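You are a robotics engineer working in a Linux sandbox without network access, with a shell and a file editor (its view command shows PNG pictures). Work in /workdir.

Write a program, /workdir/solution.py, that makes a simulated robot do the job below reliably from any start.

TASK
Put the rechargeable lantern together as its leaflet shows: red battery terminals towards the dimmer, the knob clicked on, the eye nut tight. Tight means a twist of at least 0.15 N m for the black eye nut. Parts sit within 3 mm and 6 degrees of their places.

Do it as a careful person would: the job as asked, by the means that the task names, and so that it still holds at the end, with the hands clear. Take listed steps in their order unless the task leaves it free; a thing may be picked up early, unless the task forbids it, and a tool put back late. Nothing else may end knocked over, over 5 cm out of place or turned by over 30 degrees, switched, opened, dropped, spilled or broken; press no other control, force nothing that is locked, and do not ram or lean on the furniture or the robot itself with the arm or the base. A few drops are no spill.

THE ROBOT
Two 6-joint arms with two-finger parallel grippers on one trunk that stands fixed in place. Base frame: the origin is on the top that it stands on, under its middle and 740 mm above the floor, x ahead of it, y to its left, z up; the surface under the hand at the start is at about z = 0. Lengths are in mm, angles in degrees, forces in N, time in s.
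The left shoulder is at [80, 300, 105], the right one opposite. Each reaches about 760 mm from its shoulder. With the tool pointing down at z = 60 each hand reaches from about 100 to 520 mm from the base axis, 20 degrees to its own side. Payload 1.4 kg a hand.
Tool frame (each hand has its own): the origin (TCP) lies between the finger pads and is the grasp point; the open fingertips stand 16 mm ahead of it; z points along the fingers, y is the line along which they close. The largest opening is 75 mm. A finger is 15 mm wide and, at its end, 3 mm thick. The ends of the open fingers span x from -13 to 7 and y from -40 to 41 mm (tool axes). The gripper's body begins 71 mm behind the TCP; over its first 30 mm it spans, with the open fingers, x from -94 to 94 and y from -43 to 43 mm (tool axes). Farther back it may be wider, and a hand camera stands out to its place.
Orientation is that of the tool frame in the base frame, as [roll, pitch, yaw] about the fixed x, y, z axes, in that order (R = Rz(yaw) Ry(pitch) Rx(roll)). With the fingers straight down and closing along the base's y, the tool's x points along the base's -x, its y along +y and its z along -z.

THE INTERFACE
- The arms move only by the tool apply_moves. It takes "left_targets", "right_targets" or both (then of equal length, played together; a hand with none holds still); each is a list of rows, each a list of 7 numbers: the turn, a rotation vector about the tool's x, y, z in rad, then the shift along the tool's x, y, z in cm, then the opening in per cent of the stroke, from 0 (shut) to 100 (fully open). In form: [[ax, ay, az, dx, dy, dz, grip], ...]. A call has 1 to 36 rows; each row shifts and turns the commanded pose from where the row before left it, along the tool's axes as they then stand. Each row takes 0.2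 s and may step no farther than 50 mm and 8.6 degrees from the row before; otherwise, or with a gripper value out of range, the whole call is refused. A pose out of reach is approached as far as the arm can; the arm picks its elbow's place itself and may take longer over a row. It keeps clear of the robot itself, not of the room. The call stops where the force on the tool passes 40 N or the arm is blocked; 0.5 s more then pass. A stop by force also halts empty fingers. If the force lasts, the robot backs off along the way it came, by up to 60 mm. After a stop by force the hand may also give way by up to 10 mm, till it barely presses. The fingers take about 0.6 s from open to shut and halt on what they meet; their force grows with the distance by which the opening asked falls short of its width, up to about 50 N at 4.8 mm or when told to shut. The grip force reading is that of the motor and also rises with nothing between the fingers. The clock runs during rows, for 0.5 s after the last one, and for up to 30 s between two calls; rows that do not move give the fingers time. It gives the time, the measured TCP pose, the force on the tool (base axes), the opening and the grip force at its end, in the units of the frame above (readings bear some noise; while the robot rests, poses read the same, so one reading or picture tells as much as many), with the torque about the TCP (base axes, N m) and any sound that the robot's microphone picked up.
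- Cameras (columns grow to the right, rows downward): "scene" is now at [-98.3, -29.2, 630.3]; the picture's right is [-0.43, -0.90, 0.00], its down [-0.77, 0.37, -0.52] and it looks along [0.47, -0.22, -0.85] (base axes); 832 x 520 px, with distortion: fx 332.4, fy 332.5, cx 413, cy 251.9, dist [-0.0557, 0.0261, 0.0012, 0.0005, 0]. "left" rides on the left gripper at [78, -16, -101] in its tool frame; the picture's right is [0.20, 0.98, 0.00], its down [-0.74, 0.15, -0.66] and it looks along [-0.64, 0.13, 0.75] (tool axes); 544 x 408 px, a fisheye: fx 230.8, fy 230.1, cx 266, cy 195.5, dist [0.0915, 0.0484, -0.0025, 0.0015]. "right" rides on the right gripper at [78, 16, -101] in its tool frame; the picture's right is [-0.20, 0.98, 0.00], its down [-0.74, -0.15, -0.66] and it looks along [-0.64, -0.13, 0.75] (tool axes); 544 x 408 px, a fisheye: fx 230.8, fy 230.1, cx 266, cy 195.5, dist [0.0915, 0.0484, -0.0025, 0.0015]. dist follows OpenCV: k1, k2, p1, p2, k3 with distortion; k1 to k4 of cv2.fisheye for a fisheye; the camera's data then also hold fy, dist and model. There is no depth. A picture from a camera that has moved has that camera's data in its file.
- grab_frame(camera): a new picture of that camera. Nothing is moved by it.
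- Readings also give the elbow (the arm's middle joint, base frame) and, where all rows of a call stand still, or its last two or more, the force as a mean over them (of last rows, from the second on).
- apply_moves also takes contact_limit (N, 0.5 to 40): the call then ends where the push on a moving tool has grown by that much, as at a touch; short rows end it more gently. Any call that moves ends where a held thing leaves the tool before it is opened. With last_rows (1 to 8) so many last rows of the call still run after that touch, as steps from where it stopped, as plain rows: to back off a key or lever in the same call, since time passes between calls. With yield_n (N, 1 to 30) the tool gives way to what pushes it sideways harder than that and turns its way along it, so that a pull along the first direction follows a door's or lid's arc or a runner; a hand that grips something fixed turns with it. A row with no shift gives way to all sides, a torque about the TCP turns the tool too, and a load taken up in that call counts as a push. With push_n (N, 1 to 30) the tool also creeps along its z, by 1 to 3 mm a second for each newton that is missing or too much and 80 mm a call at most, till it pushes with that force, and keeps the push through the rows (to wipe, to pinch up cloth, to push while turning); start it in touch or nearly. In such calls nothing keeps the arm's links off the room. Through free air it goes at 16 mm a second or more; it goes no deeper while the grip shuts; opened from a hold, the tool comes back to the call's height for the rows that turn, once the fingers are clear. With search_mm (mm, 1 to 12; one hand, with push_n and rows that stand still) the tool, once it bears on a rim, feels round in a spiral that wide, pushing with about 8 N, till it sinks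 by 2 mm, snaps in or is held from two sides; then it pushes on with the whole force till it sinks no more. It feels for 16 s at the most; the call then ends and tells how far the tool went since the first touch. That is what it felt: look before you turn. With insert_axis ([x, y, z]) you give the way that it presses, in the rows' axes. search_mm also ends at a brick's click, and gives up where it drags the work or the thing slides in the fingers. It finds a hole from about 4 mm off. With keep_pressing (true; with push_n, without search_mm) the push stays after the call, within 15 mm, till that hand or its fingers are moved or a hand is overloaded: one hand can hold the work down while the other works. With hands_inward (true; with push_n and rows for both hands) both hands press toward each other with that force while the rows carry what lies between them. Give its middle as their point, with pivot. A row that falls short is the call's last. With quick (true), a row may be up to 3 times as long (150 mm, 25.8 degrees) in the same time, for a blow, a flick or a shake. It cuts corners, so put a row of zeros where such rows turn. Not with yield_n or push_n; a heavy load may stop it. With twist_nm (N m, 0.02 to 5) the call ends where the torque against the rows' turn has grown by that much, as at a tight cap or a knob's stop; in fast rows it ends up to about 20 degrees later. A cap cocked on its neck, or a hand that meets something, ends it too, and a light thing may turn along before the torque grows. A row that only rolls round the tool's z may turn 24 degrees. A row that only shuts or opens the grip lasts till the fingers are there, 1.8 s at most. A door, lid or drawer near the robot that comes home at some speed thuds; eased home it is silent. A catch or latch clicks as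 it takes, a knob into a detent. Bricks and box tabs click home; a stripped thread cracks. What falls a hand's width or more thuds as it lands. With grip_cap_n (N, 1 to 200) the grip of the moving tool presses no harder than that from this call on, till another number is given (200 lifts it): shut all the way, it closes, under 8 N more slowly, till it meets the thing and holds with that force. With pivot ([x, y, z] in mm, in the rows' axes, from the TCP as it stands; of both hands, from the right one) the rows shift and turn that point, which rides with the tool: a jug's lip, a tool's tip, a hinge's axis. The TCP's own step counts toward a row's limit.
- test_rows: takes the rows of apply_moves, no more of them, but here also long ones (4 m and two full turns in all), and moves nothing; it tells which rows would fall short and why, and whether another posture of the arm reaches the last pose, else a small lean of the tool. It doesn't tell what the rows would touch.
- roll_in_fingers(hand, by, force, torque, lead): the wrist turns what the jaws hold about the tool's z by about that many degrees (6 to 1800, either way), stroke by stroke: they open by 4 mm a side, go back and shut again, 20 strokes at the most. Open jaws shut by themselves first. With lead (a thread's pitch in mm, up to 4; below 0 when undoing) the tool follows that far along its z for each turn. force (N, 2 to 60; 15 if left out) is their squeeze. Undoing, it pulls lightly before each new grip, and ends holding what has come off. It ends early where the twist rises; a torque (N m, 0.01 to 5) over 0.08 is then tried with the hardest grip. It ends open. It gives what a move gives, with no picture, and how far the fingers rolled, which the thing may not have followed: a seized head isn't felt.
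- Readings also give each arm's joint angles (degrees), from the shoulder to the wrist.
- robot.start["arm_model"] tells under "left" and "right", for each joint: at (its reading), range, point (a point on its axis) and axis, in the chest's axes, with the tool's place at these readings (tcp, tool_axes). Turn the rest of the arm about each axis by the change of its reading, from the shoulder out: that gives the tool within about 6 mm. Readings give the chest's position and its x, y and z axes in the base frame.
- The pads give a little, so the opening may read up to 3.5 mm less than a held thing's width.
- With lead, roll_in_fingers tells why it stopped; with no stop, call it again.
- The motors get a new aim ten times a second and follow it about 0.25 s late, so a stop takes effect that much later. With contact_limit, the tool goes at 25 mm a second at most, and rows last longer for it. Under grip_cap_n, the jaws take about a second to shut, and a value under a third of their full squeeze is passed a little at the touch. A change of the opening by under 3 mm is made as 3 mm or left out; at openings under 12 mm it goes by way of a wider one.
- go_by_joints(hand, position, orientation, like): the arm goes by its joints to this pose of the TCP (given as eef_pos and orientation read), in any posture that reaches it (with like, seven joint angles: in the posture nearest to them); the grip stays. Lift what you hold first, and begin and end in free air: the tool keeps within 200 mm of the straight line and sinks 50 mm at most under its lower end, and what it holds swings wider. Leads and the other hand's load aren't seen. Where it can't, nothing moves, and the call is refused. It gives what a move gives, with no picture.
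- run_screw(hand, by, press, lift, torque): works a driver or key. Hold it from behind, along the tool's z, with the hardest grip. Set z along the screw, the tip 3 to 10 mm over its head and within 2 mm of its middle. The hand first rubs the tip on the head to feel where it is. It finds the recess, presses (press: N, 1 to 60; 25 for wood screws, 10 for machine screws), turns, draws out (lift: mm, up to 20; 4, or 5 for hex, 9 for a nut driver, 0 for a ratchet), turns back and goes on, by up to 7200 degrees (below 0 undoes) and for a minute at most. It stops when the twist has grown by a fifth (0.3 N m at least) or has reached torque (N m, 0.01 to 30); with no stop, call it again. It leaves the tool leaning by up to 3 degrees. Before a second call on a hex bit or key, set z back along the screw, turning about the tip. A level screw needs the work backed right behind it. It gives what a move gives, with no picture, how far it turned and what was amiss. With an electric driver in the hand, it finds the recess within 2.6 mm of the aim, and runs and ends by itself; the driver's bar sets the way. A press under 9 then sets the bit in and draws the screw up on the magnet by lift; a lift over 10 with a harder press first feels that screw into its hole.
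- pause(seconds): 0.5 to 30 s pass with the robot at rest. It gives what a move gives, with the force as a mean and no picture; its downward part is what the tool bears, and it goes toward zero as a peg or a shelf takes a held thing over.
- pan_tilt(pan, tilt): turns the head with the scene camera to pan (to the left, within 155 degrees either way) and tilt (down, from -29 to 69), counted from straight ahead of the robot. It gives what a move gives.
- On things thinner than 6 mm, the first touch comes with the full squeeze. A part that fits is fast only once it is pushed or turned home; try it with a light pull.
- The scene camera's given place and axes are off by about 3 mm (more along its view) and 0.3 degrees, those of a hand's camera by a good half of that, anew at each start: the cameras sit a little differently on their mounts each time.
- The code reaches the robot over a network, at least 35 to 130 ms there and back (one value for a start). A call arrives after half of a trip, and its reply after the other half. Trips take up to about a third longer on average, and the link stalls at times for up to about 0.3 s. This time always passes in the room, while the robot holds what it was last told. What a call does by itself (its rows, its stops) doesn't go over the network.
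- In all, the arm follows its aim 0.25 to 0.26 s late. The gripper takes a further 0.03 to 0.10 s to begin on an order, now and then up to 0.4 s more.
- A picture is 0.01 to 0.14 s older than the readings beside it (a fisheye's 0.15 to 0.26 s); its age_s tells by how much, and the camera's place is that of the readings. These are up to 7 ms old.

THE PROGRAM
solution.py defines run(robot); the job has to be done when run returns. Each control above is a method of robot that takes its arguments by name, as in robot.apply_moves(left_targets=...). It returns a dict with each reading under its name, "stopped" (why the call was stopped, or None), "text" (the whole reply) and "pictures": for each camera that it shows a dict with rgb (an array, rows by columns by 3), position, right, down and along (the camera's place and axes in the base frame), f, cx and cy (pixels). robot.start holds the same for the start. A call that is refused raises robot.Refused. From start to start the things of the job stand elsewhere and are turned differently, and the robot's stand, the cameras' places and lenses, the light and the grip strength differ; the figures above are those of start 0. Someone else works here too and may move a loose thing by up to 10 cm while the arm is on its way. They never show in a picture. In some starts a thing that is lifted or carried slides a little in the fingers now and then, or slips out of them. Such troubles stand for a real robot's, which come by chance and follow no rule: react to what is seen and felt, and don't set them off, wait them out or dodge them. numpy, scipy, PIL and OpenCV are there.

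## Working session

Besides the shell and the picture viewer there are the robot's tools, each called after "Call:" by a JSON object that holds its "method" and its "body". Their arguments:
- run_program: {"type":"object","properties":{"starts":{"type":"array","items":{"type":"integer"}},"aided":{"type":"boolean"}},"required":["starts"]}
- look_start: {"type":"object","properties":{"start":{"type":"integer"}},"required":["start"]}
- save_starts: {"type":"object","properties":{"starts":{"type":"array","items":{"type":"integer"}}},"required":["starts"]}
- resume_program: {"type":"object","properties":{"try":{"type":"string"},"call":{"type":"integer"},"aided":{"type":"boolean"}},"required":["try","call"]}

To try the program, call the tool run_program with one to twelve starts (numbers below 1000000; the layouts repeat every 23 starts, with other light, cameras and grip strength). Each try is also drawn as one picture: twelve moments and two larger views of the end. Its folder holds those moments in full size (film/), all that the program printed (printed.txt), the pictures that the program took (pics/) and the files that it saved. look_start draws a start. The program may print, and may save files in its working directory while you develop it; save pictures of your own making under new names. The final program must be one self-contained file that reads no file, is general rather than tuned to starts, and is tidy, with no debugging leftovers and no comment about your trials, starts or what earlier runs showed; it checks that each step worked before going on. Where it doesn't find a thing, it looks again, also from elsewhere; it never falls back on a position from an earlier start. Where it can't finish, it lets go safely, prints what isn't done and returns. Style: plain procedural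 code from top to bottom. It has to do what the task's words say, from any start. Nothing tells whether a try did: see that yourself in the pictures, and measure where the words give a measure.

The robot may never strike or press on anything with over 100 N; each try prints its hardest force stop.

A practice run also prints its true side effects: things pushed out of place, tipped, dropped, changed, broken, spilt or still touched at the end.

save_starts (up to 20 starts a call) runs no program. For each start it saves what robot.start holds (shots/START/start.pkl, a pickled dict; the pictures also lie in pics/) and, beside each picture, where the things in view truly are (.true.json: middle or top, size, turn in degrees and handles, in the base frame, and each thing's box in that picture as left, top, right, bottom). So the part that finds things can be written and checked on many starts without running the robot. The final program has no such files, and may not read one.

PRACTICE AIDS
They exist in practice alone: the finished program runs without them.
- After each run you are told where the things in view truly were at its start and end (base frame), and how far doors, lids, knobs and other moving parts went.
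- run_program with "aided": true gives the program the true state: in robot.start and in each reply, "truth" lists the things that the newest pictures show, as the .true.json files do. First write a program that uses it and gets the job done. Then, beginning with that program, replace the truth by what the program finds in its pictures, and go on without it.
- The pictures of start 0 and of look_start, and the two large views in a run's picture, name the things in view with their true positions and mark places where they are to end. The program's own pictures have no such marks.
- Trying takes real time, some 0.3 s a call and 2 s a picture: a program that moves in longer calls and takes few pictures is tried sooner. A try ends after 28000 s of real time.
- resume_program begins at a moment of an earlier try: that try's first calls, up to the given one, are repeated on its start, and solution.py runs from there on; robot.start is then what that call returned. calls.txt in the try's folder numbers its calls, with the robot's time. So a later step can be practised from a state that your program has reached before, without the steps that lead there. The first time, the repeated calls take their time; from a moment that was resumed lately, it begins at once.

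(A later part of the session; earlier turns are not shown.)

```bash
cd /workdir/dev; cat src/85_handle.py
```

```text
# ---------------------------------------------------------------- picking and placing

GRIP_FORCE, FULL_GRIP = 35, 200
# Where a part may meet a rim: the height above its seat, and how widely it then feels by shifting and by turning.
RIMS = {"battery": [(10, .5, .55)], "dimmer": [(10, .5, 1)], "deck": [(113, .6, 0), (13, .1, 2)], "knob": [(9, .55, 0)],
        "reflector": [(14, .55, 0)], "column": [(99.5, .55, 0)], "globe": [(10, .55, 0)],
        "hood": [(32, .55, 0), (5, .4, 0)], "nut": [(6, .55, 0)]}
PUSH = {"battery": 21, "dimmer": 13, "knob": 21}  # N that press a part home while it is held
NUDGE = [1, 1, 0, 0, 0, 1.5]  # how far work on the lantern may shift and turn it
THREAD_PITCH, THREAD_USED = 1., 5.
TIGHT = .22  # N m beyond the twist of the running nut


def close_on(hand, name, width):
    set_gap(hand, 0, grip_cap_n=FULL_GRIP if KIND[name] == "battery" else GRIP_FORCE)
    arms[hand]["hold"] = arms[hand]["gap"]
    if abs(arms[hand]["gap"] + 1 - width) > 4:
        raise Trouble(f"the fingers did not close on the {name}")


def lost_hold(hand):
    return arms[hand]["gap"] < .6 * arms[hand]["hold"]


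def pick(hand, name, grip):
    """Picks a part up; returns False, with nothing done, if it is no longer where the grip was planned for."""
    (tool, (_, _, width, yaws, _)), planned, clear = grip, located(name), way_out(name)
    near = nearness(hand, arm_joints(hand, planned @ tool), wide_gap(width), obstacles(name, *parts_on(name)))
    set_gap(hand, wide_gap(width) + np.clip(2 * near - 1, -8, 0))
    travel(hand, arm_joints(hand, raised(planned @ tool, clear)), clear)
    for height in (25, 0):
        shown = look(hand, name) or name in fallen
        moved_by = untwist(inv(planned) @ located(name))
        if not shown or norm(moved_by[:3]) > 12 or norm(moved_by[3:]) > 12:
            return False
        settle(hand, raised(located(name) @ tool, height), 2 if height else 1.1)
    refine(hand_view(hand, picture(hand)), name, 6)
    close_on(hand, name, width)
    # The fingers centre what they close on and square it with their faces.
    astray = untwist(shift(*-PAD) @ held_pose(hand, name) @ tool @ shift(*PAD))
    held = shift(*PAD) @ twist(astray * [1, 0, 1, 0, 1, yaws is None]) @ shift(*-PAD) @ inv(tool)
    assume(name, hand, inv(located(hand)) @ true_tool(hand) @ held, [.9, .9, .7, .6, .6, .8])
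    lift(hand, clear)
    check_hold(hand, name)
    return True


def check_hold(hand, name):
    """Measures how a part lies in the fingers, where it may have slid or turned; returns the picture's view."""
    if lost_hold(hand):
        raise Trouble(f"the {name} slipped out of the fingers")
    view = hand_view(hand, picture(hand))
    doubt(name, [.2, .2, .3, .3, .3, .3])
    before, pose, pad = covariance.copy(), located(name), true_tool(hand) @ shift(*PAD)
    slides = [pad @ shift(x, 0, z) @ turn(Y, lean) @ inv(pad) @ pose
              for x, z, lean in grid([0, -4, 4], [0, 5, -3], [0, -5, 5]) if not x * lean]
    spins = [pose @ turn(Z, degrees) for degrees in (-12, -6, 6, 12) if KIND[name] in ("dimmer", "deck")]
    swings = [pad @ shift(z=z) @ turn(Y, lean) @ inv(pad) @ pose for z, lean in grid([0, 8], range(-40, 41, 10))]
    best, chosen = .4, (before, None)
    for guesses, slide, lean, cost in (([pose], 0, 0, 0), (slides + spins, 4, 3, .15), (swings, 6, 20, .3)):
        if best < .9 - cost:
            steps = twist(1e-3 * np.diag([.75 * slide, slide / 40, slide, slide / 8, lean, slide / 8]))
            play_room = untwist(inv(pose) @ pad @ steps @ inv(pad) @ pose) / 1e-3
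            covariance[np.ix_(SLOTS[name], SLOTS[name])] += play_room.T @ play_room + np.diag([0, 0, 0, 0, 0, slide ** 2])
            for guess in guesses:
                result = fit(view, name, inv(view["pose"]) @ guess, 6 if slide else 4)
                if merit(result) - cost > best:
                    best, chosen = merit(result) - cost, (covariance.copy(), result)
    covariance[:] = chosen[0]
    if chosen[1]:
        accept(view, chosen[1])
    return view


def shown_share(hand, tool, points):
    """How many of these points the hand's camera would see past the fingers and their load."""
    camera = tool @ inv(true_tool(hand)) @ located(hand) @ arms[hand]["mount"]
    shapes = [posed(inv(camera) @ tool, hand_shape(arms[hand]["gap"]))]
    shapes += [posed(inv(camera) @ tool @ held_pose(hand, name), PLAIN[KIND[name]]) for name in parts_on(hand)]
    local = moved(inv(camera), points)
    directions = local / norm(local, axis=1, keepdims=True)
    return np.mean((cast(join(*shapes)[0], directions)[0] < 0) & (directions[:, Z] > .6) & (abs(directions[:, Y]) < .62))


def seat_tool(hand, name, degrees):
    """The tool's pose that puts a held part in its seat, turned by so much."""
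    place = located("base") @ SEAT[name]
    if name == "knob":
        place = located("deck") @ inv(SEAT["deck"]) @ SEAT[name]
    if name == "deck":
        place = place @ turn(Z, np.degrees(things["dimmer"]["pose"][X, 3] / -SEAT["dimmer"][Y, 3]))
    return place @ turn(Z, degrees) @ inv(held_pose(hand, name))


def lookout(hand, name, above, tried):
    """A posture near a pose of the tool, if it can be with the load over the rod's top, from which the base shows."""
    rim = moved(turn(Z, np.arange(0, 360, 20)), np.array([[RADIUS["base"], 0, 22.]]))[:, 0]
    marks = moved(located("base"), np.r_[rim, grid([0], [0], range(70, 160, 15))])
    higher = max(0, ROD_TOP + 5 - SEAT[name][Z, 3] - LEAD_IN[name])
    steps = grid([0, -50, 50, -100, 100], [0, -50, 50, -100, 100], np.unique([0, higher]))
    tools = shift(*steps.T) @ above
    joints = arm_joints(hand, tools)
    near = clearance(hand, joints, arms[hand]["gap"], obstacles(), load_balls(name, held_pose(hand, name)))[0]
    rating = np.array([min(shown_share(hand, tool, marks), .75) for tool in tools]) - norm(steps - [0, 0, higher], axis=1) / 1000
    for earlier in tried:
        rating -= .4 * ramp(abs(joints - earlier).max(1), 15, 0)
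    rating[1:] -= 9 * ((joint_room(joints - offsets(hand)) < 2) | (near < min(8, near[0])))[1:]
    return joints[rating.argmax()]


def approach_seat(hand, name):
    """Carries a part to above its seat, looking at the base on the way; returns the turn that suits the arm best."""
    tried = []
    for _ in range(4):
        base, turns = located("base"), np.array(SYMMETRY[KIND[name]])
        ratings = rate_seating(hand, name, base, turn(Z, turns) @ inv(held_pose(hand, name)), arms[hand]["gap"], 2.5)
        if not np.isfinite(ratings.max()):
            raise Trouble(f"the {name} cannot be seated as it is held")
        degrees = turns[ratings.argmax()] + NUT_STROKE / 2 * (name == "nut")
        tried.append(lookout(hand, name, shift(z=LEAD_IN[name]) @ seat_tool(hand, name, degrees), tried))
        travel(hand, tried[-1])
        check_hold(hand, name)
        if look(hand, "base") and things["base"]["turn known"] and norm(untwist(inv(base) @ located("base"))) < 10:
            above = shift(z=LEAD_IN[name]) @ seat_tool(hand, name, degrees)
            travel(hand, arm_joints(hand, above), LEAD_IN[name] - LET_GO[name])
            return degrees
    raise Trouble("the base does not show")


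def height_over(hand, tool):
    return true_tool(hand)[Z, 3] - tool[Z, 3]


def sink(hand, tool, height, step=8, slack=2.4):
    """Lowers the hand to a height over a pose in short steps; returns whether nothing held it up."""
    aim = height_over(hand, tool)
    while aim > height:
        aim = max(height, aim - step)
        glide(hand, shift(z=aim) @ tool, 4, free=False)
        if height_over(hand, tool) > aim + slack:
            return False
    return True


def feel_in(hand, name, tool, rim, sideways, swing):
    """Taps on a rim, ever wider round, until the part goes past it; returns the pose that it went in on, or None."""
    for _ in range(12):
        if sink(hand, tool, rim + 4, slack=5):
            break
    centre, touches, level, drift = held_pose(hand, name), [], rim, np.zeros(2)
    for tap in range(25):
        step = tap ** .5 * np.array([sideways * np.cos(2.4 * tap), sideways * np.sin(2.4 * tap), 0, 0, 0, swing * np.sin(1.9 * tap)])
        wanted = tool @ centre @ twist(step) @ inv(centre)
        trial = shift(*-drift) @ wanted
        if len(reachable(hand, arm_joints(hand, shift(z=[level + 4, level - 10]) @ trial))) < 2:
            continue
        if tap:
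            glide(hand, shift(z=level + 4) @ trial, 6, free=False)
        glide(hand, shift(z=level - 6) @ trial, 4, free=False)
        if height_over(hand, tool) < level - 1.5:
            glide(hand, shift(z=level - 10) @ trial, 4, free=False)
            if height_over(hand, tool) < max(rim, level - 1) - min(5, rim / 2):
                return trial
        touches.append(height_over(hand, tool))
        level = np.median(touches)
        drift = (drift + .35 * ((true_tool(hand) - wanted) @ centre)[:2, 3]).clip(-2, 2)
    return None


def rub(hand, radius):
    """Circles with a light push, so that a part that hangs on an edge drops in."""
    angle = np.linspace(0, 4 * np.pi, 25)
    out = radius * np.sin(angle / 4)
    press_along(hand, arm_joints(hand, shift(out * np.cos(angle), out * np.sin(angle)) @ true_tool(hand)), 4)


def clicked():
    return "snap" in link["heard"]


def press_home(hand, most):
    """Presses down ever harder, up to so many newtons or until something clicks."""
    start = true_tool(hand)
    for newtons in range(5, most + 1, 4):
        if not clicked():
            press_along(hand, arm_joints(hand, shift(z=[min(0, height_over(hand, start))] * 2) @ start), newtons)
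    relax(hand)


def line_up(hand, name, degrees):
    """Holds a part just over the first rim on its way; returns the tool's pose at the seat."""
    foot, rim = held_pose(hand, name)[:3, 3], RIMS[KIND[name]][0][0]
    settle(hand, shift(z=rim + 6) @ seat_tool(hand, name, degrees), 2, foot)
    refine(check_hold(hand, name), "base")
    tool = seat_tool(hand, name, degrees)
    settle(hand, shift(z=rim + 4) @ tool, .8, foot)
    return tool


def push_in(hand, name, tool):
    """Takes a part past its rims and presses it home; returns whether it got past them."""
    link["heard"] = ""
    for rim in RIMS[KIND[name]]:
        tool = feel_in(hand, name, tool, *rim)
        if tool is None:
            return False
    if LET_GO[name]:
        for _ in range(3):
            if height_over(hand, tool) < LET_GO[name] - 1:
                glide(hand, shift(z=LET_GO[name]) @ tool, free=False)
        return True
    for _ in range(12):
        if sink(hand, tool, -2.5, slack=4) or height_over(hand, tool) < 5:
            break
        rub(hand, 1.5)
    if KIND[name] in PUSH:
        press_home(hand, PUSH[KIND[name]])
    elif height_over(hand, tool) > 1.5:
        rub(hand, 1.5)
    relax(hand)
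    return True


def seat(hand, name):
    """Lowers a held part into its seat; returns the pose that it has there on the base."""
    degrees = approach_seat(hand, name)
    if name == "nut":
        sink(hand, line_up(hand, name, degrees), 3, 2.5)
        rub(hand, 2.5)
        turn_nut(hand, inv(held_pose(hand, name)), [])
        return shift(z=THREAD_USED) @ SEAT[name]
    for _ in range(3):
        if push_in(hand, name, line_up(hand, name, degrees)):
            refine(check_hold(hand, name), "base")
            error = untwist(inv(located("base") @ SEAT[name] @ turn(Z, degrees)) @ located(name))
            if clicked() or error[Z] < LET_GO[name] + 4 + RADIUS[name] / 20 and norm(error[3:5]) < 12:
                return SEAT[name] @ turn(Z, degrees)
        lift(hand, max(0, RIMS[KIND[name]][0][0] + 6 + SEAT[name][Z, 3] - located(name)[Z, 3]), free=False)
        doubt("base", NUDGE)
    arms[hand]["barred"].append(true_joints(hand))
    raise Trouble(f"the {name} does not go into its seat")


def press_knob():
    """Presses on the knob's top with the shut fingertips."""
    poses, _, rating = grips_of("knob")
    knob = shift(z=HEIGHT["knob"] - GRIPS["knob"][0][0]) @ located("knob")
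    ratings = {hand: rating - abs(TILTS)[:, None] + rate_path(hand, knob @ poses, (0, 15, 30), 0, obstacles("knob")) for hand in HANDS}
    hand, tool = handiest("knob", ratings)
    tips = moved(tool, np.array([(PAD[X], 0, 16)]))[0]
    tool = located("knob") @ shift(-tips[X], -tips[Y], HEIGHT["knob"] - GRIPS["knob"][0][0]) @ tool
    set_gap(hand, 0, grip_cap_n=GRIP_FORCE)
    travel(hand, arm_joints(hand, shift(z=30) @ tool), 30)
    settle(hand, shift(z=10) @ tool, 1)
    sink(hand, tool, -1, 3)
    press_home(hand, 33)
    lift(hand, 30)
    if not clicked():
        print("The knob was pressed home, but no click was heard.")


def handiest(name, ratings):
    """Gets the hand ready that is rated best for a part on the lantern; returns it and its tool's pose."""
    hand = max(HANDS, key=lambda hand: ratings[hand].max() - 12 * (not arms[hand]["calibrated"]))
    rating, (tool, _) = best_grip(name, ratings[hand])
    if not np.isfinite(rating):
        raise Trouble(f"no hand can reach the {name}")
    park(other_hand(hand))
    examine(hand, "base")
    return hand, tool


def turn_nut(hand, grip, strokes, push=9):
    """One stroke clockwise, pressing so that the lantern stays; returns the twists on the way and their rise over the free strokes'."""
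    start, twists = true_tool(hand), []
    centre = shift(*(start @ inv(grip))[:3, 3])
    running = np.median(strokes[:10], 0) if len(strokes) > 2 else np.full(NUT_STROKE // 15, .15)
    for first in range(0, NUT_STROKE, 15):
        press_along(hand, arm_joints(hand, centre @ turn(Z, -np.linspace(first, first + 15, 4)) @ inv(centre) @ start), push)
        twists.append(link["reply"][hand + "_torque"][Z])
        rise = np.array(twists) - running[:len(twists)]
        if rise[-1] > TIGHT or rise[-2:].sum() > TIGHT * 1.2:
            break
    return twists, rise[-1]


def tighten():
    """Screws the nut down until a fresh grip meets the full twist at once."""
    poses, (width,), rating = grips_of("nut")
    hand, grip = handiest("nut", {hand: rating + rate_seating(hand, "nut", located("base"), poses, width, 1) for hand in HANDS})
    grip = turn(Z, heading(located("base")) + NUT_STROKE / 2) @ shift(z=2) @ grip
    set_gap(hand, width + 10)
    travel(hand, arm_joints(hand, shift(*located("nut")[:3, 3] + [0, 0, LEAD_IN["nut"]]) @ grip), LEAD_IN["nut"])
    strokes, force, push = [], GRIP_FORCE, 9
    for _ in range(36):
        refine(hand_view(hand, picture(hand)), "base")
        settle(hand, shift(*located("nut")[:3, 3]) @ grip, 1)
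        set_gap(hand, 0, grip_cap_n=force)
        if abs(arms[hand]["gap"] + 1 - width) > 4:
            raise Trouble("the fingers did not close on the nut")
        twists, rise = turn_nut(hand, grip, strokes, push)
        if len(twists) == NUT_STROKE // 15:
            strokes.append(twists)
        elif rise < TIGHT:
            force, push = FULL_GRIP, min(push + 4, 21)
        relax(hand)
        set_gap(hand, width + 10)
        height = max(0, things["nut"]["pose"][Z, 3] - SEAT["nut"][Z, 3] - THREAD_PITCH * len(twists) * 15 / 360) * (len(twists) > 1)
        assume("nut", "base", shift(z=height) @ SEAT["nut"], [.2, .2, .3, .2, .2, .1])
        if len(twists) == 1:
            return lift(hand, 35)
        doubt("base", NUDGE)
        back = turn(Z, heading(true_tool(hand) @ inv(grip)) * (1 - eased(16)))
        follow(hand, arm_joints(hand, shift(*located("nut")[:3, 3]) @ back @ grip))
    raise Trouble("the nut does not come tight")


def let_go(hand):
    """Opens the fingers a little, but does not leave them wedged against what is round them."""
    relax(hand)
    gap = arms[hand]["gap"] + 6.5
    set_gap(hand, gap)
    if arms[hand]["gap"] < min(gap, 75) - 2.5:
        set_gap(hand, arms[hand]["gap"] - .5)


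def put_down(hand, name, goal):
    travel(hand, arm_joints(hand, shift(z=55) @ goal @ inv(held_pose(hand, name))), 55)
    check_hold(hand, name)
    tool = goal @ inv(held_pose(hand, name))
    settle(hand, shift(z=6) @ tool, 1.5)
    sink(hand, tool, -2)
    let_go(hand)
    assume_on_table(name, goal, 2, 2)
    if goal[Z, Z] < .999:
        fallen.add(name)
    lift(hand, 55)


def back_off(hand):
    """Lifts the hand until it and its load are clear of all things, or as clear as they get."""
    load = [load_balls(name, held_pose(hand, name)) for name in parts_on(hand)]
    path = reachable(hand, arm_joints(hand, shift(z=np.arange(0, 165, 5.)) @ true_tool(hand)))
    if len(path):
        space = np.minimum(*clearance(hand, path, arms[hand]["gap"], obstacles(), *load))
        with contextlib.suppress(Trouble):
            lift(hand, 5 * space.clip(max=12).argmax())
```

```bash
cd /workdir/dev; cat src/50_room.py; cat wrap.py; cat build.py
```

```text
# ---------------------------------------------------------------- the room and how near an arm comes to it

def solid(x, y, height, angle=0, half_x=0, half_y=0, rounding=0, wall=FULL, rise=0, padding=0):
    """An upright box with rounded corners, hollow beyond its wall, its top rising along y, padded all round."""
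    return x, y, height, angle, half_x, half_y, rounding, wall, rise, padding


# The room that the robot keeps free round its trunk, its mast and the feet of its arms.
ROBOT_SOLIDS = [solid(0, 0, 11, padding=72)] + [solid(-18 - 27 * step, 0, 113 + 84 * step, padding=40) for step in range(5)]
ROBOT_SOLIDS += [piece for y in (300, -300) for piece in (solid(62, y, 21, half_y=82, padding=51), solid(61, y, 112, padding=73))]
LINK_BALLS = [np.array([(0, 0, z, r, r) for z, r in ((60, 42), (115, 42), (170, 45), (220, 50), (264, 55))], float),
              np.array([(x, 0, z, r, r - 20) for x, z, r in ((-45, 45, 50), (-60, 100, 40), (-60, 150, 38), (-60, 200, 38))], float),
              np.array([(0, 0, 0, 42, 64), (0, 0, 74, 38, 60), (-68, 0, 74, 38, 30), (-45, 0, 35, 36, 30)], float)]
HEAD, HEAD_RADIUS = np.array([-160., 0, 620]), 140
NO_LOAD = np.zeros((0, 5))
PARKED = np.array([-100., 10, 70, 80, 90, 0])
ARM_BALLS = sum(len(balls) for balls in LINK_BALLS)

# Wall and leaflets as fixed solids and unknown things as clutter; later also the table's map, pose and half sizes.
room = {"fixed": [], "clutter": []}


def part_solids(name, pose):
    if pose[Z, Z] > .9:
        return [solid(*pose[:2, 3], pose[Z, 3] + bulk[4], heading(pose), *bulk[:4]) for bulk in BULK[KIND[name]]]
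    corners = moved(pose, SHAPES[KIND[name]][0].reshape(-1, 3))
    centre, size, angle = cv2.minAreaRect(np.float32(corners[:, :2]))
    return [solid(*centre, corners[:, Z].max(), angle, size[0] / 2, size[1] / 2)]


def obstacles(*but):
    """The solids of the room and of all the parts that are neither held nor named."""
    standing = parts_on(None) + (parts_on("base") if "base" in parts_on(None) else [])
    parts = [piece for name in standing if name not in but for piece in part_solids(name, located(name))]
    return room["fixed"] + room["clutter"] + parts


def distance(points, solids):
    """How far each point is from the nearest of the solids."""
    nearest, points = np.full(points.shape[:-1], 1e3, np.float32), np.float32(points)
    low, high = points.reshape(-1, 3).min(0) - 90, points.reshape(-1, 3).max(0) + 90
    for x, y, height, angle, half_x, half_y, rounding, wall, rise, padding in np.array(solids, float).tolist():
        size = np.hypot(half_x, half_y) + rounding + padding
        if x + size < low[X] or x - size > high[X] or y + size < low[Y] or y - size > high[Y]:
            continue
        cos, sin = float(np.cos(np.radians(angle))), float(np.sin(np.radians(angle)))
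        dx, dy = points[..., X] - x, points[..., Y] - y
        along = dy * cos - dx * sin
        a, b = abs(dx * cos + dy * sin) - half_x, abs(along) - half_y
        side = np.sqrt(np.maximum(a, 0) ** 2 + np.maximum(b, 0) ** 2) + np.minimum(np.maximum(a, b), 0) - rounding
        side = np.maximum(side, -side - wall)
        above = (points[..., Z] - height - rise * along) / (1 + rise * rise) ** .5
        outside = np.sqrt(np.maximum(side, 0) ** 2 + np.maximum(above, 0) ** 2)
        nearest = np.minimum(nearest, outside + np.minimum(np.maximum(side, above), 0) - padding)
    return nearest


def body_balls(hand, joints, gap, load=NO_LOAD):
    """The centres and the two radii of the balls that fill an arm: first its links, then its hand and load."""
    sets = LINK_BALLS + [np.r_[hand_balls(hand, gap), load]]
    centres = [moved(pose, balls[:, :3]) for pose, balls in zip(link_poses(hand, joints), sets)]
    return np.concatenate(centres, -2), *np.concatenate(sets)[:, 3:].T


def load_balls(name, grip):
    """Balls that fill a part held at this pose in the tool's frame."""
    half_x, half_y, rounding = BULK[KIND[name]][0][:3]
    radius = min(12, max(rounding, min(half_x, half_y)))
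    angle = np.radians(np.arange(0, 360, 30 if rounding > 30 else 90) + 45)
    ring = np.c_[np.cos(angle), np.sin(angle)]
    ring = np.sign(ring) * (np.array([half_x, half_y]) - radius * .7) if half_x else ring * (rounding - radius)
    heights = np.arange(radius * .8, max(BULK[KIND[name]][0][4] - radius / 2, radius), 1.5 * radius)
    centres = moved(grip, np.array([(*place, z) for place in ring for z in heights]))
    return np.c_[centres, np.full((len(centres), 2), radius)]


def other_hand(hand):
    return HANDS[1 - HANDS.index(hand)]


def arm_solids(hand, joints):
    """An idle arm as solids that the other one must keep out of."""
    centres, radii, _ = body_balls(hand, joints, 75)
    extra = np.where(np.arange(len(radii)) < len(LINK_BALLS[0]), 13, 30)
    return [solid(*centre, padding=radius + more) for centre, radius, more in zip(centres, radii, extra) if radius > 14]


def nearness(hand, joints, gap, solids):
    centres, radii, _ = body_balls(hand, joints, gap)
    return (distance(centres, solids) - radii).min(-1)


def lowest(hand, tools, gap, load=NO_LOAD):
    """How low the hand and its load get at these poses of the tool."""
    balls = np.r_[hand_balls(hand, gap), load]
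    return (tools[..., Z, :3] @ balls[:, :3].T + tools[..., Z, 3:] - balls[:, 3] - 4 * (balls[:, 3] > 14)).min(-1)


def clearance(hand, joints, gap, solids, load=NO_LOAD, idle=None):
    """How near these postures come to the solids, the robot and its idle arm, and how low the hand gets."""
    centres, radii, kept_free = body_balls(hand, joints, gap, load)
    near = (np.minimum(distance(centres, solids), norm(centres - HEAD, axis=-1) - HEAD_RADIUS) - radii)[..., 3:].min(-1)
    robot = ROBOT_SOLIDS + arm_solids(other_hand(hand), arms[other_hand(hand)]["joints"] if idle is None else idle)
    as_read = body_balls(hand, joints - offsets(hand), gap, load)[0]
    near = np.minimum(near, 7 + (distance(as_read[..., 5:, :], robot) - kept_free[5:]).min(-1))
    bulky = ARM_BALLS + np.flatnonzero(radii[ARM_BALLS:] > 11.5)
    apart = norm(centres[..., bulky, None, :] - centres[..., None, :8, :], axis=-1) - radii[bulky, None] - radii[:8]
    for posture in arms[hand]["barred"]:
        near = np.minimum(near, 1.5 * norm((joints - posture) * [1, 1, 1, .5, .5, .2], axis=-1) - 3)
    return np.minimum(near, apart.min((-1, -2))), lowest(hand, tool_pose(hand, joints), gap, load)


def table_margin(points):
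    return (room["half"] - abs(moved(inv(room["table"]), points)[..., :2])).min(-1)
# ======== development only
import gzip as _gz, pickle as _pk, time as _tm, traceback as _tb, copy as _cp, os as _os, glob as _gl
np.set_printoptions(precision=2, suppress=True, linewidth=170)
_G = globals(); _D = {'n': 0, 'depth': 0, 't0': _tm.time()}; _CALLS = []; _SNAPS = []
_LOG = open('log.txt', 'w')
_print = print
def print(*a): _say('PRINT', *a)
def _say(*a):
    _LOG.write(f"[{_D['n']:4d}] " + ' ' * _D['depth'] + ' '.join(str(x) for x in a) + '\n'); _LOG.flush()
_STATE = ('arms', 'things', 'room', 'table_shades', 'mistakes', 'covariance', 'relays', 'redone', 'fallen')
def _state():
    seen = room.pop('seen', None); s = _cp.deepcopy({k: _G[k] for k in _STATE})
    if seen is not None: room['seen'] = s['room']['seen'] = seen
    return s
def _restore(s):
    for k in s:
        if isinstance(_G[k], (dict, set)): _G[k].clear(); _G[k].update(s[k])
        else: _G[k][:] = s[k]
class _Proxy:
    def __init__(s, r): s._r = r; s.start = r.start; s.Refused = r.Refused
    def __getattr__(s, k):
        def f(**kw):
            if _D['n'] > _D.get('max', 1500) or _tm.time() - _D['t0'] > _D.get('tmax', 7000): raise RuntimeError('dev limit')
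            pre = _state() if k == 'grab_frame' else None
            r = getattr(s._r, k)(**kw); _D['n'] += 1
            c = {a: b for a, b in r.items() if a != 'pictures'}
            if pre: c['pic'] = {a: b for a, b in r['pictures'][kw['camera']].items() if a != 'rgb'}; c['state'] = pre
            _CALLS.append((_D['n'], k, kw, c))
            if r.get('truth'): _D['truth'] = r['truth']
            for l in r.get('text', '').split('\n'):
                if ':' not in l[:45] or 'sound' in l or 'heard' in l or ('stop' in l and 'so far' not in l) or 'reach' in l:
                    if 'joints allow' in l or 'every row is in reach' in l: continue
                    if k != 'grab_frame' and l.strip(): _say('!!', l[:230])
            return r
        return f
def _short(x):
    if isinstance(x, dict) and 'rgb' in x: return x['camera']
    if isinstance(x, dict) and 'quality' in x: return f"q{x['quality']:.2f} s{x['surprise']:.0f}"
    if isinstance(x, np.ndarray) and x.shape == (4, 4): return f"<{x[0,3]:.1f},{x[1,3]:.1f},{x[2,3]:.1f},{heading(x):.0f}>"
    if isinstance(x, np.ndarray): return str(x.round().astype(int).tolist()) if x.size < 8 else '..'
    if isinstance(x, (list, tuple)): return '(' + ','.join(_short(y) for y in x[:6]) + ')'
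    if isinstance(x, (float, np.floating)): return f'{x:.1f}'
    return str(x)[:60]
def _trace(name, enter=True, after=None):
    f = _G[name]
    def g(*a, **k):
        head = name + _short(a) + (str(k) if k else '')
        if enter: _say(head, f"t={_tm.process_time():.0f}"); _D['depth'] += 1
        try: r = f(*a, **k)
        except Trouble as e: _say('TROUBLE in', name, e); raise
        finally: _D['depth'] -= enter
        extra = after(r, *a, **k) if after else ''
        if extra is not None and (not enter or r is not None or extra): _say(*([] if enter else [head]), '->', _short(r), extra)
        return r
    _G[name] = g
def _sd(n): return np.sqrt(np.diag(covariance)[SLOTS[n]])
def _thing(r, v, n, *a, **k): return f"{_D.pop('fit', '')} {untwist(things[n]['pose'])[:3] if things[n]['on'] else _short(things[n]['pose'])}" + (f" tilt {np.degrees(things[n]['pose'][:2, 2])}" if things[n]['on'] == 'base' else '')
def _fit(r, v, n, *a):
    if len(_D.get('fit', '')) > 100: return
    _D['fit'] = _D.get('fit', '') + ' ' + _short(r) + (f" d{r['change'][SLOTS[n]]}" if r and things[n]['on'] else '')
def _match(r, v, *a):
    if v['camera'] != 'scene': _D['fit'] = f'm{r[0]:.2f}'
def _err(r, h, T, *a, **k): return f'err {(true_tool(h) - T)[:3, 3]} {untwist(inv(T) @ true_tool(h))[3:]}'
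for _n in ('survey', 'park', 'pick', 'approach_seat', 'feel_in', 'seat', 'mount', 'push_in', 'line_up', 'let_go', 'put_down', 'look', 'press_knob', 'tighten', 'recover', 'locate', 'plan_base', 'back_off', 'place_part', 'place_base'):
    if _n in _G: _trace(_n)
_trace('examine', True, lambda r, h, n: f"errors {arms[h]['errors'][:6]} {arms[h]['errors'][12:]}")
def _tilt(T): return f"{np.degrees(np.arctan2(T[2, 0], -T[2, 2])):.0f}/{np.degrees(np.arcsin(T[2, 1].clip(-1, 1))):.0f}"
def _lean(T): return f"{np.degrees(np.arccos(T[2, 2].clip(-1, 1))):.0f}"
_trace('plan_part', True, lambda r, *a: f"tilt {_tilt(r[1][0])}")
_trace('plan_righting', True, lambda r, n: f"tilt {_tilt(located(n) @ r[1][0])} > {_tilt(r[2] @ r[1][0])} lean {_lean(located(n))} > {_lean(r[2])}")
_trace('plan_rest', True, lambda r, h, n: f"lean {_lean(r)}")
_trace('support', False, lambda r, h, v, n, g: [f"{r:.2f} lean {_lean(located(n))} {_D.pop('fit', '')}"[:60], None][int(r < .45)])
def _tr(n):
    t = [t for t in _D.get('truth', []) if _KN[KIND[n]] in t['name']]
    t = min(t, key=lambda t: norm(np.array(t['centre']) - located(n)[:3, 3]), default=None)
    return f" TRUE {t['centre']} {t['yaw']} {t['tilt']}" if t else ''
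_trace('search', True, lambda r, h, n: f"on {things[n]['on']} fallen {n in fallen} mid {moved(located(n), np.array([[0, 0, HEIGHT[n] / 2]]))[0]} lean {_lean(located(n))}" + _tr(n))
for _n in ('sight', 'refine', 'sits'): _trace(_n, False, _thing)
for _n in ('rub', 'press_home'): _trace(_n, False, lambda r, h, *a: f'z {true_tool(h)[2, 3]:.1f}')
def _held(r, h, n, *a):
    _D.pop('fit', None); t = [t for t in _D.get('truth', []) if _KN[KIND[n]] in t['name']]
    t = min(t, key=lambda t: norm(np.array(t['centre']) - located(n)[:3, 3]), default=None)
    return f"{_D.pop('acc', 'NOFIT')} held {untwist(held_pose(h, n))[:3]} mid {moved(located(n), np.array([[0, 0, HEIGHT[n] / 2]]))[0]} yaw {heading(located(n)):.0f} tilt {np.degrees(np.arccos(located(n)[2, 2])):.1f}" + (f" TRUE {t['centre']} {t['yaw']} {t['tilt']}" if t else '')
_KN = dict(base='base', battery='battery', dimmer='switch', deck='deck', knob='knob', reflector='reflector', column='column', globe='globe', hood='hood', nut='eye nut')
def _acc(r, v, res):
    n = [n for n in things if things[n]['on'] in HANDS]
    _D['acc'] = _short(res) + (f" d{res['change'][SLOTS[n[0]]]}" if n else '')
_trace('accept', False, _acc); _trace('check_hold', False, _held)
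_trace('fit', False, _fit); _trace('match', False, _match)
_trace('glide', False, lambda r, h, T, *a, **k: _err(r, h, T) if k.get('free') is False and not a[:1] == () else None)
_trace('settle', False, _err); _trace('sink', False, lambda r, h, T, *a, **k: f'h {height_over(h, T):.1f}')
_trace('travel', False, lambda r, h, q, *a: f'miss {true_joints(h) - q}')
_trace('set_gap', False, lambda r, h, g, **k: f"gap {arms[h]['gap']} force {link['reply'][h + '_grasp_force']}")
_trace('turn_nut', False, lambda r, h, *a: f'{np.array(r[0])} z {true_tool(h)[2, 3]:.1f} ' + str([(t['centre'], t['yaw'], t['tilt']) for t in _D.get('truth', []) if 'eye nut' in t['name']]))
_persist = persist
def persist(step, *a):
    name = a[0] if a else 'base'
    _SNAPS.append((_D['n'], name, _state())); _persist(step, *a)
    _say('TRUTH', [(t['name'][-9:], t['centre'], t['yaw'], t['tilt'], t['foot_top_z']) for t in _D.get('truth', []) if _KN[KIND[name]] in t['name'] or 'base' in t['name']])
_run = run
def _main(robot): _run(robot)
def run(robot):
    try: _main(_Proxy(robot))
    except Exception as e: _say(_tb.format_exc()); _print('EXC', repr(e))
    _f = _gz.open('dev.pkl.gz', 'wb', 1)
    _pk.dump(dict(calls=_CALLS, snaps=_SNAPS, end=_state(), start={k: v for k, v in robot.start.items() if k != 'pictures'}), _f); _f.close()
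    _print('placed', len(parts_on('base')), 'cpu', round(_tm.process_time()), 'real', round(_tm.time() - _D['t0']))
def _resume(robot, run, n):
    d = _pk.load(_gz.open(f'/workdir/runs/{run}/dev.pkl.gz', 'rb'))
    s = [s[2] for s in d['snaps'] if s[0] == n] or [c[3]['state'] for c in d['calls'] if c[0] == n and 'state' in c[3]]
    _restore(s[0]); link.update(robot=robot, reply=robot.start); _D['n'] = n
import glob,sys
src='\n\n'.join(open(f).read() for f in sorted(glob.glob('/workdir/dev/src/*.py')))
open('/workdir/dev/lan.py','w').write(src)
if len(sys.argv)>1:
    extra=''.join('\n\n'+open('/workdir/dev/'+f).read() for f in sys.argv[1:] if f!='final')
    open('/workdir/solution.py','w').write(src+extra)
```

```bash
cd /workdir/dev; cp -r src src_026; cat ed.py; cat ov.py | head -70; grep -n '"command"\]\|commanded(\|18\b\|12:\]' src/*.py | grep -v "20_shapes"
```

```text
def sub(f,a,b):
    if '/' not in f:
        import glob; g=glob.glob(f'/workdir/dev/src/{f}*'); f=g[0] if g else '/workdir/dev/'+f
    s=open(f).read(); assert s.count(a)==1,(f,a[:60],s.count(a)); open(f,'w').write(s.replace(a,b))
def put(f,name,text):
    """replace a top-level function"""
    import glob,re; f=glob.glob(f'/workdir/dev/src/{f}*')[0]; s=open(f).read()
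    m=re.search(r'^def '+name+r'\(.*?(?=^\S|\Z)',s[0:],re.S|re.M)
    i=s.index('def '+name+'('); 
    m=re.compile(r'\n\n\n(?=\S)').search(s,i); j=m.start() if m else len(s.rstrip('\n'))
    if text.strip(): s=s[:i]+text.strip('\n')+s[j:]
    else: s=(s[:i].rstrip('\n')+s[j:])
    open(f,'w').write(s)
from util import *
import sys,copy,os,gzip
STATE=('arms','things','room','table_shades','mistakes','covariance')
def restore(s):
    s=copy.deepcopy(s)
    for k in s:
        g=getattr(L,k)
        if isinstance(g,(dict,set)): g.clear(); g.update(s[k])
        else: g[:]=s[k]
    for a in arms.values(): a.setdefault('barred',[]); a.setdefault('in step',True); a.setdefault('trail',a['joints'])
    for t in things.values(): t.setdefault('seen by',HANDS if 'seen' in t else ())
    for k in ('fixed','clutter'):
        if k in room: room[k]=[p if len(p)==10 else solid(p[0],p[1],p[7],*p[2:7],p[8]) for p in room[k]]
_c={}
def rdir(run):
    if '_' in str(run) and '/' not in str(run): a,b=run.split('_'); return f'/workdir/runs/{int(a):03d}_start{b}'
    return run if '/' in str(run) else sorted(glob.glob(f'/workdir/runs/{int(run):03d}_*'))[0]
def load(run):
    d=rdir(run)
    if d not in _c: _c[d]=pickle.load(open(d+'/dev.pkl','rb') if os.path.exists(d+'/dev.pkl') else gzip.open(d+'/dev.pkl.gz'))
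    return _c[d]
def grabs(run): return [c for c in load(run)['calls'] if c[1]=='grab_frame']
def pic(run,n):
    g=grabs(run); k=[c[0] for c in g].index(n); c=g[k]; cam=c[2]['camera']
    fs=sorted((f for f in glob.glob(rdir(run)+'/pics/*.png') if not os.path.basename(f).startswith('000')),key=lambda f:int(os.path.basename(f).split('_')[0]))
    f=fs[k+len(fs)-len(g)]; assert cam in f,(f,cam,len(fs),len(g))
    return cam,{**c[3]['pic'],'rgb':cv2.imread(f)[...,::-1].copy()},c[3]['state']
def view_at(run,n):
    cam,p,s=pic(run,n); restore(s)
    return scene_view(p) if cam=='scene' else hand_view(cam,p)
def edges(im,view,name,k,col=(255,255,0),local=None):
    local=inv(view['pose'])@located(name) if local is None else local
    try: pts=outline(view,shape_of(name),local,neighbours(view,name))[0]
    except Exception as e: return
    for u,v in (pixels(view,moved(local,pts))+.5)*k: cv2.circle(im,(int(u),int(v)),0 if k<3 else 1,col,-1)
def overlay(view,names=None,k=2,centre=None,size=None,gain=1):
    im=cv2.resize(np.uint8((view['rgb']*float(gain)).clip(0,255)),None,fx=k,fy=k,interpolation=cv2.INTER_CUBIC)
    for n in (things if names is None else names):
        c=moved(inv(view['pose']),middle(n)[None])[0]
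        if c[2]>0: edges(im,view,n,k,(0,255,255) if things[n]['on'] in HANDS else (255,255,0))
    if centre is not None:
        u,v=pixels(view,moved(inv(view['pose']),middle(centre)[None]))[0]*k
        im=cv2.getRectSubPix(im,(size*k,size*k),(float(int(u)),float(int(v))))
    return im
def save(ims,cols,f='/workdir/tmp/o.png',labels=None):
    h=max(i.shape[0] for i in ims); w=max(i.shape[1] for i in ims); rows=-(-len(ims)//cols)
    M=np.zeros((h*rows,w*cols,3),np.uint8)
    for j,i in enumerate(ims):
        y,x=j//cols*h,j%cols*w; M[y:y+i.shape[0],x:x+i.shape[1]]=i
        if labels: cv2.putText(M,str(labels[j]),(x+3,y+14),0,.5,(255,255,255),1)
    cv2.imwrite(f,M[...,::-1])
def diag(view,name,k=4,size=120,gain=1.2,refit=5,local=None,centre=None):
    local=inv(view['pose'])@located(name) if local is None else local; r=None
    if refit:
        r=fit(view,name,local,refit); local=r['local'] if r else local
    im=cv2.resize(np.uint8((view['rgb']*float(gain)).clip(0,255)),None,fx=k,fy=k,interpolation=cv2.INTER_CUBIC)
    pts,out,sides,rim=outline(view,shape_of(name),local,neighbours(view,name))
    if len(pts):
        uv=pixels(view,moved(local,pts)); off,sure=find_edges(view,uv,out,sides,2)
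        for p,o,f,s,sd in zip(uv,out,off,sure,sides.T):
            plain=COLOUR[sd[0]]!=COLOUR[sd[1]]
            col=(0,0,255) if s<(.25 if plain else .08) else (255,0,255) if abs(f)>1 else (0,255,0) if plain else (0,255,255)
            a=(p+.5)*k; b=(p+o*f*(s>.05)+.5)*k
            cv2.line(im,tuple(np.int32(a).tolist()),tuple(np.int32(b).tolist()),col,1); cv2.circle(im,tuple(np.int32(a).tolist()),1,col,-1)
    c=np.array([[0,0,HEIGHT[name]/2]]) if centre is None else np.array([centre])
    u,v=pixels(view,moved(local,c))[0]*k
    im=cv2.getRectSubPix(im,(size*k,size*k),(float(int(u)),float(int(v))))
    cv2.putText(im,f"{name} q{r['quality']:.2f} s{r['surprise']:.0f}" if r else name,(60,14),0,.5,(255,255,0),1)
    return im
if __name__=='__main__':
src/10_geometry.py:32:JOINT_LOW = np.array([-148., -88, 24, -88, 2, -118])
src/10_geometry.py:33:JOINT_HIGH = np.array([173., 118, 175, 88, 178, 118])
src/30_pictures.py:57:    blue = ramp(sunny, 0, -.18) * ramp(warm + 4 * sunny, 0, -.1) * ramp(light, 12, 25)
src/40_estimate.py:5:SLOTS = {hand: np.arange(18) + 18 * index for index, hand in enumerate(HANDS)}
src/40_estimate.py:23:        return tool_pose(name, arms[name]["joints"] + errors[..., :6] + errors[..., 6:12]) @ twist(errors[..., 12:])
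src/40_estimate.py:172:        step, knowledge = robust_step(rows, off, sure, reach, np.diag(ARM_SPREAD[12:] ** -2), errors, np.zeros(6))
src/40_estimate.py:175:        slots = SLOTS[hand][12:]
src/40_estimate.py:176:        arms[hand]["errors"][12:] = errors
src/40_estimate.py:263:        doubt(view["camera"], ARM_SPREAD * (np.arange(18) < 6))
src/50_room.py:9:ROBOT_SOLIDS = [solid(0, 0, 11, padding=72)] + [solid(-18 - 27 * step, 0, 113 + 84 * step, padding=40) for step in range(5)]
src/55_survey.py:89:        fixed.append(solid(*(pose @ shift(y=-31))[:2, 3], 142, heading(pose), 218, 70, rise=2))
src/55_survey.py:120:    ring = moved(pose @ turn(Z, np.arange(0, 360, 6)), np.array([(r, 0, 20) for r in range(18, 48, 4)]))
src/60_plan.py:8:    "base": [(118, 0, 5.8, None, 0)],
src/60_plan.py:180:    spots = free_spots(name, lambda places: reach_error(hand, places, 340) + .25 * norm(places - here, axis=1), 18 + HEIGHT[name] / 3)
src/70_motion.py:21:                      "lead": np.array([-FRICTION, FRICTION]), "errors": np.zeros(18), "calibrated": False, "barred": [],
src/70_motion.py:47:def commanded(hand):
src/70_motion.py:48:    return arm_joints(hand, arms[hand]["command"])
src/70_motion.py:68:    poses = np.r_[[arms[hand]["command"]], tool_pose(hand, joints.clip(JOINT_LOW + .2, JOINT_HIGH - .2))]
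src/70_motion.py:74:    arm, poses = arms[hand], [arms[hand]["command"]]
src/70_motion.py:75:    for before, after in zip([commanded(hand), *joints], joints):
src/70_motion.py:92:        arm["command"] = chunk[-1]
src/70_motion.py:98:    pose = arms[hand]["command"]
src/70_motion.py:108:    play(hand, [commanded(hand)] * (7 if options else 2), **options)
src/70_motion.py:115:    lead, way = commanded(hand) - at, np.zeros(6)
src/70_motion.py:204:    play(hand, np.linspace(commanded(hand), arms[hand]["joints"] + arms[hand]["lead"].mean(0), 4)[1:])
src/90_run.py:119:    for _ in range(18):
```

```bash
cd /workdir/dev; cat src/55_survey.py; cat chk.py
```

```text
# ---------------------------------------------------------------- the head camera's survey

CELL = 5.
CELLS = grid(np.arange(-1100, 1100, CELL), np.arange(-1100, 1100, CELL), [0])
USUAL_LIKENESS = {"base": .8, "battery": .62, "dimmer": .62, "deck": .9, "knob": .8,
                  "reflector": .85, "column": .65, "globe": .8, "hood": .95, "nut": .75}

mistakes = []  # (kind, pose) where a closer look did not find what the head camera saw


def cover(view, corners, grow=0):
    """Marks the part of a picture that these points span as hidden."""
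    local = moved(inv(view["pose"]), corners)
    if (local[:, Z] > 20).sum() > 2:
        hull = cv2.convexHull(np.int32(pixels(view, local[local[:, Z] > 20]).clip(-3000, 3000)))
        cv2.fillConvexPoly(view["clear"], hull, 0)
        cv2.polylines(view["clear"], [hull], True, 0, 1 + grow)


def scene_view(picture):
    """A head camera's picture with its colour classes, and where the robot does not hide the table."""
    view = {**picture, **colour_classes("scene", picture["rgb"]), "camera": "scene", "pose": camera_pose(picture)}
    view["clear"] = np.ones(view["rgb"].shape[:2], np.float32)
    ball = grid(*[[-1, -.4, .4, 1]] * 3)
    ball /= norm(ball, axis=1, keepdims=True)
    for hand in HANDS:
        centres, radii, _ = body_balls(hand, true_joints(hand), arms[hand]["gap"])
        radii = radii + np.where(np.arange(len(radii)) < ARM_BALLS, 2, 10)
        for index, (centre, radius) in enumerate(zip(centres, radii)):
            before = centres[index - 1] if 0 < index < ARM_BALLS else centre if index else shoulder(hand) - [0, 0, 70]
            cover(view, np.r_[centre + radius * ball, before + radius * ball])
        cover(view, grid([20, 100], SIDE[hand] * np.array([-404, -196]), [0, 22]))
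    cover(view, np.r_[62 * ball, 52 * ball + [0, 0, 90]])
    cover(view, np.r_[26 * ball + [0, 0, 105], 26 * ball + [-130, 0, 500]])
    return view


def table_map(views):
    """For each cell of the table's plane, the most that it looked like table, or -1 if it did not show."""
    best = np.full(len(CELLS), -1.)
    for view in views:
        local = moved(inv(view["pose"]), CELLS)
        uv = pixels(view, local)
        shown = (sample(view["clear"], uv) > .9) & (local[:, Z] > 100)
        best = np.maximum(best, np.where(shown, sample(view["table"], uv), -1))
    return best.reshape(-1, int(len(CELLS) ** .5))


def blobs(mask, least):
    count, labels, stats, _ = cv2.connectedComponentsWithStats(np.uint8(mask))
    return [np.argwhere(labels == index) for index in range(1, count) if stats[index, cv2.CC_STAT_AREA] >= least]


def find_leaflets(seen, table):
    """The notches that the leaflets' front edges cut into the bare table."""
    front, board, ends = strips = np.zeros((3, 101, 9), np.float32)
    front[9:-9, :3], board[9:-9, 4:7], ends[:8, 4:6], ends[-8:, 4:6] = 1, -1, 1, 1
    evidence = np.float32(np.where(seen < 0, 0, 2 * seen - 1))
    scores, places, turns = [], [], []
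    for degrees in np.arange(-24, 24.1, 1):
        points = moved(table @ turn(Z, degrees), CELLS)
        aligned = sample(evidence, ((points - CELLS[0]) / CELL)[:, 1::-1]).reshape(seen.shape)
        fits = np.array([cv2.filter2D(aligned, -1, strip / abs(strip).sum()).ravel() for strip in strips])
        keep = np.flatnonzero((fits[0] > .3) & (fits[1] > .5) & (fits[2] > .1))
        keep = keep[table_margin(points[keep]) > 110]
        scores, places, turns = scores + list([2, 2, 1] @ fits[:, keep]), places + list(points[keep]), turns + [degrees] * len(keep)
    leaflets = []
    for index in np.argsort(scores)[::-1]:
        if all(norm(places[index] - pose[:3, 3]) > 480 for pose in leaflets):
            leaflets.append(shift(*places[index]) @ turn(Z, heading(table) + turns[index]) @ shift(y=91))
    return leaflets


def find_room(views):
    """The table, the leaflets that stand along one of its long sides, and the wall behind them."""
    seen = room["seen"] = np.maximum(room.get("seen", -1), table_map(views))
    patches = blobs(cv2.morphologyEx(np.uint8(seen > .9), cv2.MORPH_OPEN, np.ones((3, 3))), 500)
    if not patches:
        raise Trouble("the table does not show")
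    centre, size, angle = cv2.minAreaRect(np.float32(np.concatenate(patches) * CELL + CELLS[0, :2]))
    table = shift(*centre) @ turn(Z, angle + 90 * (size[1] > size[0]))
    if table[X, Y] < 0:
        table = table @ turn(Z, 180)
    half = np.array([max(size), min(size)]) / 2
    room.update(table=table, half=half)
    leaflets = find_leaflets(seen, table)
    fixed = [solid(*(table @ shift(y=half[Y] + 500))[:2, 3], 2000, heading(table), 3000, 500)]
    for pose in leaflets:
        fixed.append(solid(*(pose @ shift(y=-31))[:2, 3], 142, heading(pose), 218, 70, rise=2))
        fixed.append(solid(*(pose @ shift(y=70))[:2, 3], 270, heading(pose), 215, 32))
    room.update(leaflets=leaflets, fixed=fixed)
    for view in views:
        for pose in leaflets:
            cover(view, moved(pose, SHAPES["leaflet"][0].reshape(-1, 3)), 3)


def seeds(view, name):
    """Places on the table where the picture has a patch of a part's colour."""
    height = min(HEIGHT[name], 50) / 2
    size = max(1.2, min(RADIUS[name], 25) * view["f"] / 1700)
    strength = cv2.GaussianBlur(view[MAIN_COLOUR[name]] * view["clear"], (0, 0), size)
    if RADIUS[name] < 30:
        strength = strength - cv2.GaussianBlur(view[MAIN_COLOUR[name]], (0, 0), 4 * size)
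    peaks = np.argwhere((strength > .2) & (strength >= cv2.dilate(strength, np.ones((int(4 * size) | 1,) * 2))))
    directions = rays(view, peaks[:, ::-1].astype(float)) @ view["pose"][:3, :3].T
    places = view["pose"][:3, 3] + directions * (height - view["pose"][Z, 3]) / np.minimum(directions[:, Z:], -.01)
    reach = np.min([norm(places - shoulder(hand), axis=1) for hand in HANDS], 0)
    kept = []
    for index in np.argsort(-strength[tuple(peaks.T)]):
        place = places[index] * [1, 1, 0]
        free = distance(place, room["fixed"]) > 0 and distance(place, ROBOT_SOLIDS) > -14
        if free and reach[index] < 800 and table_margin(place[None])[0] > 0:
            if all(norm(place - other) > max(20, .7 * RADIUS[name]) for other in kept):
                kept.append(place)
    return kept[:12]


def roughness(view, pose):
    """How uneven the red of a large disc is: the base has ribs, the deck is smooth."""
    ring = moved(pose @ turn(Z, np.arange(0, 360, 6)), np.array([(r, 0, 20) for r in range(18, 48, 4)]))
    uv = pixels(view, moved(inv(view["pose"]), ring))
    red, clear = sample(view["image"], uv)[..., 0], sample(view["clear"], uv) > .5
    both = clear & np.roll(clear, 2, 0)
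    return np.median(abs(red - np.roll(red, 2, 0))[both] / (red[both] + 5)) if both.sum() > 20 else .07


def candidates(view, names):
    """Rows of (likeness, kind, pose) for all that may be one of these parts."""
    found = []
    for kind, name in {KIND[name]: name for name in sorted(names, key=fallen.__contains__)}.items():
        for place in seeds(view, name):
            turns = {"battery": np.arange(0, 360, 30), "dimmer": np.arange(0, 180, 30)}.get(kind, (0,))
            reach, step = 10 + .6 * max(RADIUS[name], HEIGHT[name] / 4), 2 + RADIUS[name] / 12
            for rest in rests(name) if name in fallen else [np.eye(4)]:
                score, pose = match(view, posed(rest, SHAPES[kind]), MAIN_COLOUR[name], shift(*place), reach, step, turns)
                if kind in ("base", "deck"):
                    ribbed = ramp(roughness(view, pose), .03, .06)
                    score *= .5 + .5 * (ribbed if kind == "base" else 1 - ribbed)
                if score > .2:
                    found.append((score, kind, pose @ rest))
                turns = np.arange(0, 360, 40)
    return found


def choose_parts(found, names):
    """Gives each of these parts the likeliest candidate that no other part has; returns those left without."""
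    sure = [pose[:2, 3] for score, kind, pose in found if score > .6 and kind in ("base", "battery", "deck", "knob")]
    centre = np.median(sure + [located(name)[:2, 3] for name in parts_on(None) if name not in names] or [[300, 0]], 0)
    rated = [(score / USUAL_LIKENESS[kind] * ramp(norm(pose[:2, 3] - centre), 900, 480), kind, pose) for score, kind, pose in found]
    missing = list(names)
    for name in names:
        things.pop(name, None)
    for score, kind, pose in sorted(rated, key=lambda find: -find[0]):
        name = next((name for name in missing if KIND[name] == kind), None)
        if name and score > .62:
            taken = [(located(part), .8 * (RADIUS[part] + RADIUS[name])) for part in parts_on(None)]
            taken += [(place, 25) for wrong, place in mistakes if wrong == kind]
            if all(norm((pose - place)[:2, 3]) > space for place, space in taken):
                assume_on_table(name, pose, 5, 10 if name in BOXY else 1)
                missing.remove(name)
    return missing


def find_clutter(views):
    """Whatever else stands on the table, taken to be about as high as it is long."""
    views = [{**view, "clear": view["clear"].copy()} for view in views]
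    for view in views:
        for name in parts_on(None):
            cover(view, moved(located(name), whole_shape(name)[0].reshape(-1, 3)), 10)
    seen = table_map(views)
    room["clutter"] = []
    for cells in blobs((seen >= 0) & (seen < .3) & (table_margin(CELLS) > 15).reshape(seen.shape), 8):
        centre, size, angle = cv2.minAreaRect(np.float32(cells * CELL + CELLS[0, :2]))
        if min(size) > 8:
            room["clutter"].append(solid(*centre, np.clip(max(size), 30, 280), angle, size[0] / 2, size[1] / 2, 4))
import dis,builtins,types,ast,sys
import lan
src=open('lan.py').read()
def walk(c):
    yield c
    for k in c.co_consts:
        if isinstance(k,types.CodeType): yield from walk(k)
used=set()
for c in walk(compile(src,'lan','exec')):
    for i in dis.get_instructions(c):
        if i.opname in('LOAD_GLOBAL','LOAD_NAME'):
            used.add(i.argval)
            if not hasattr(lan,i.argval) and not hasattr(builtins,i.argval): print('UNDEFINED',i.argval,'in',c.co_name)
print('unused:',[n for n in vars(lan) if n not in used and not n.startswith('__')])
print('lines',src.count('\n'),'long',[i+1 for i,l in enumerate(src.split('\n')) if len(l)>135])
```

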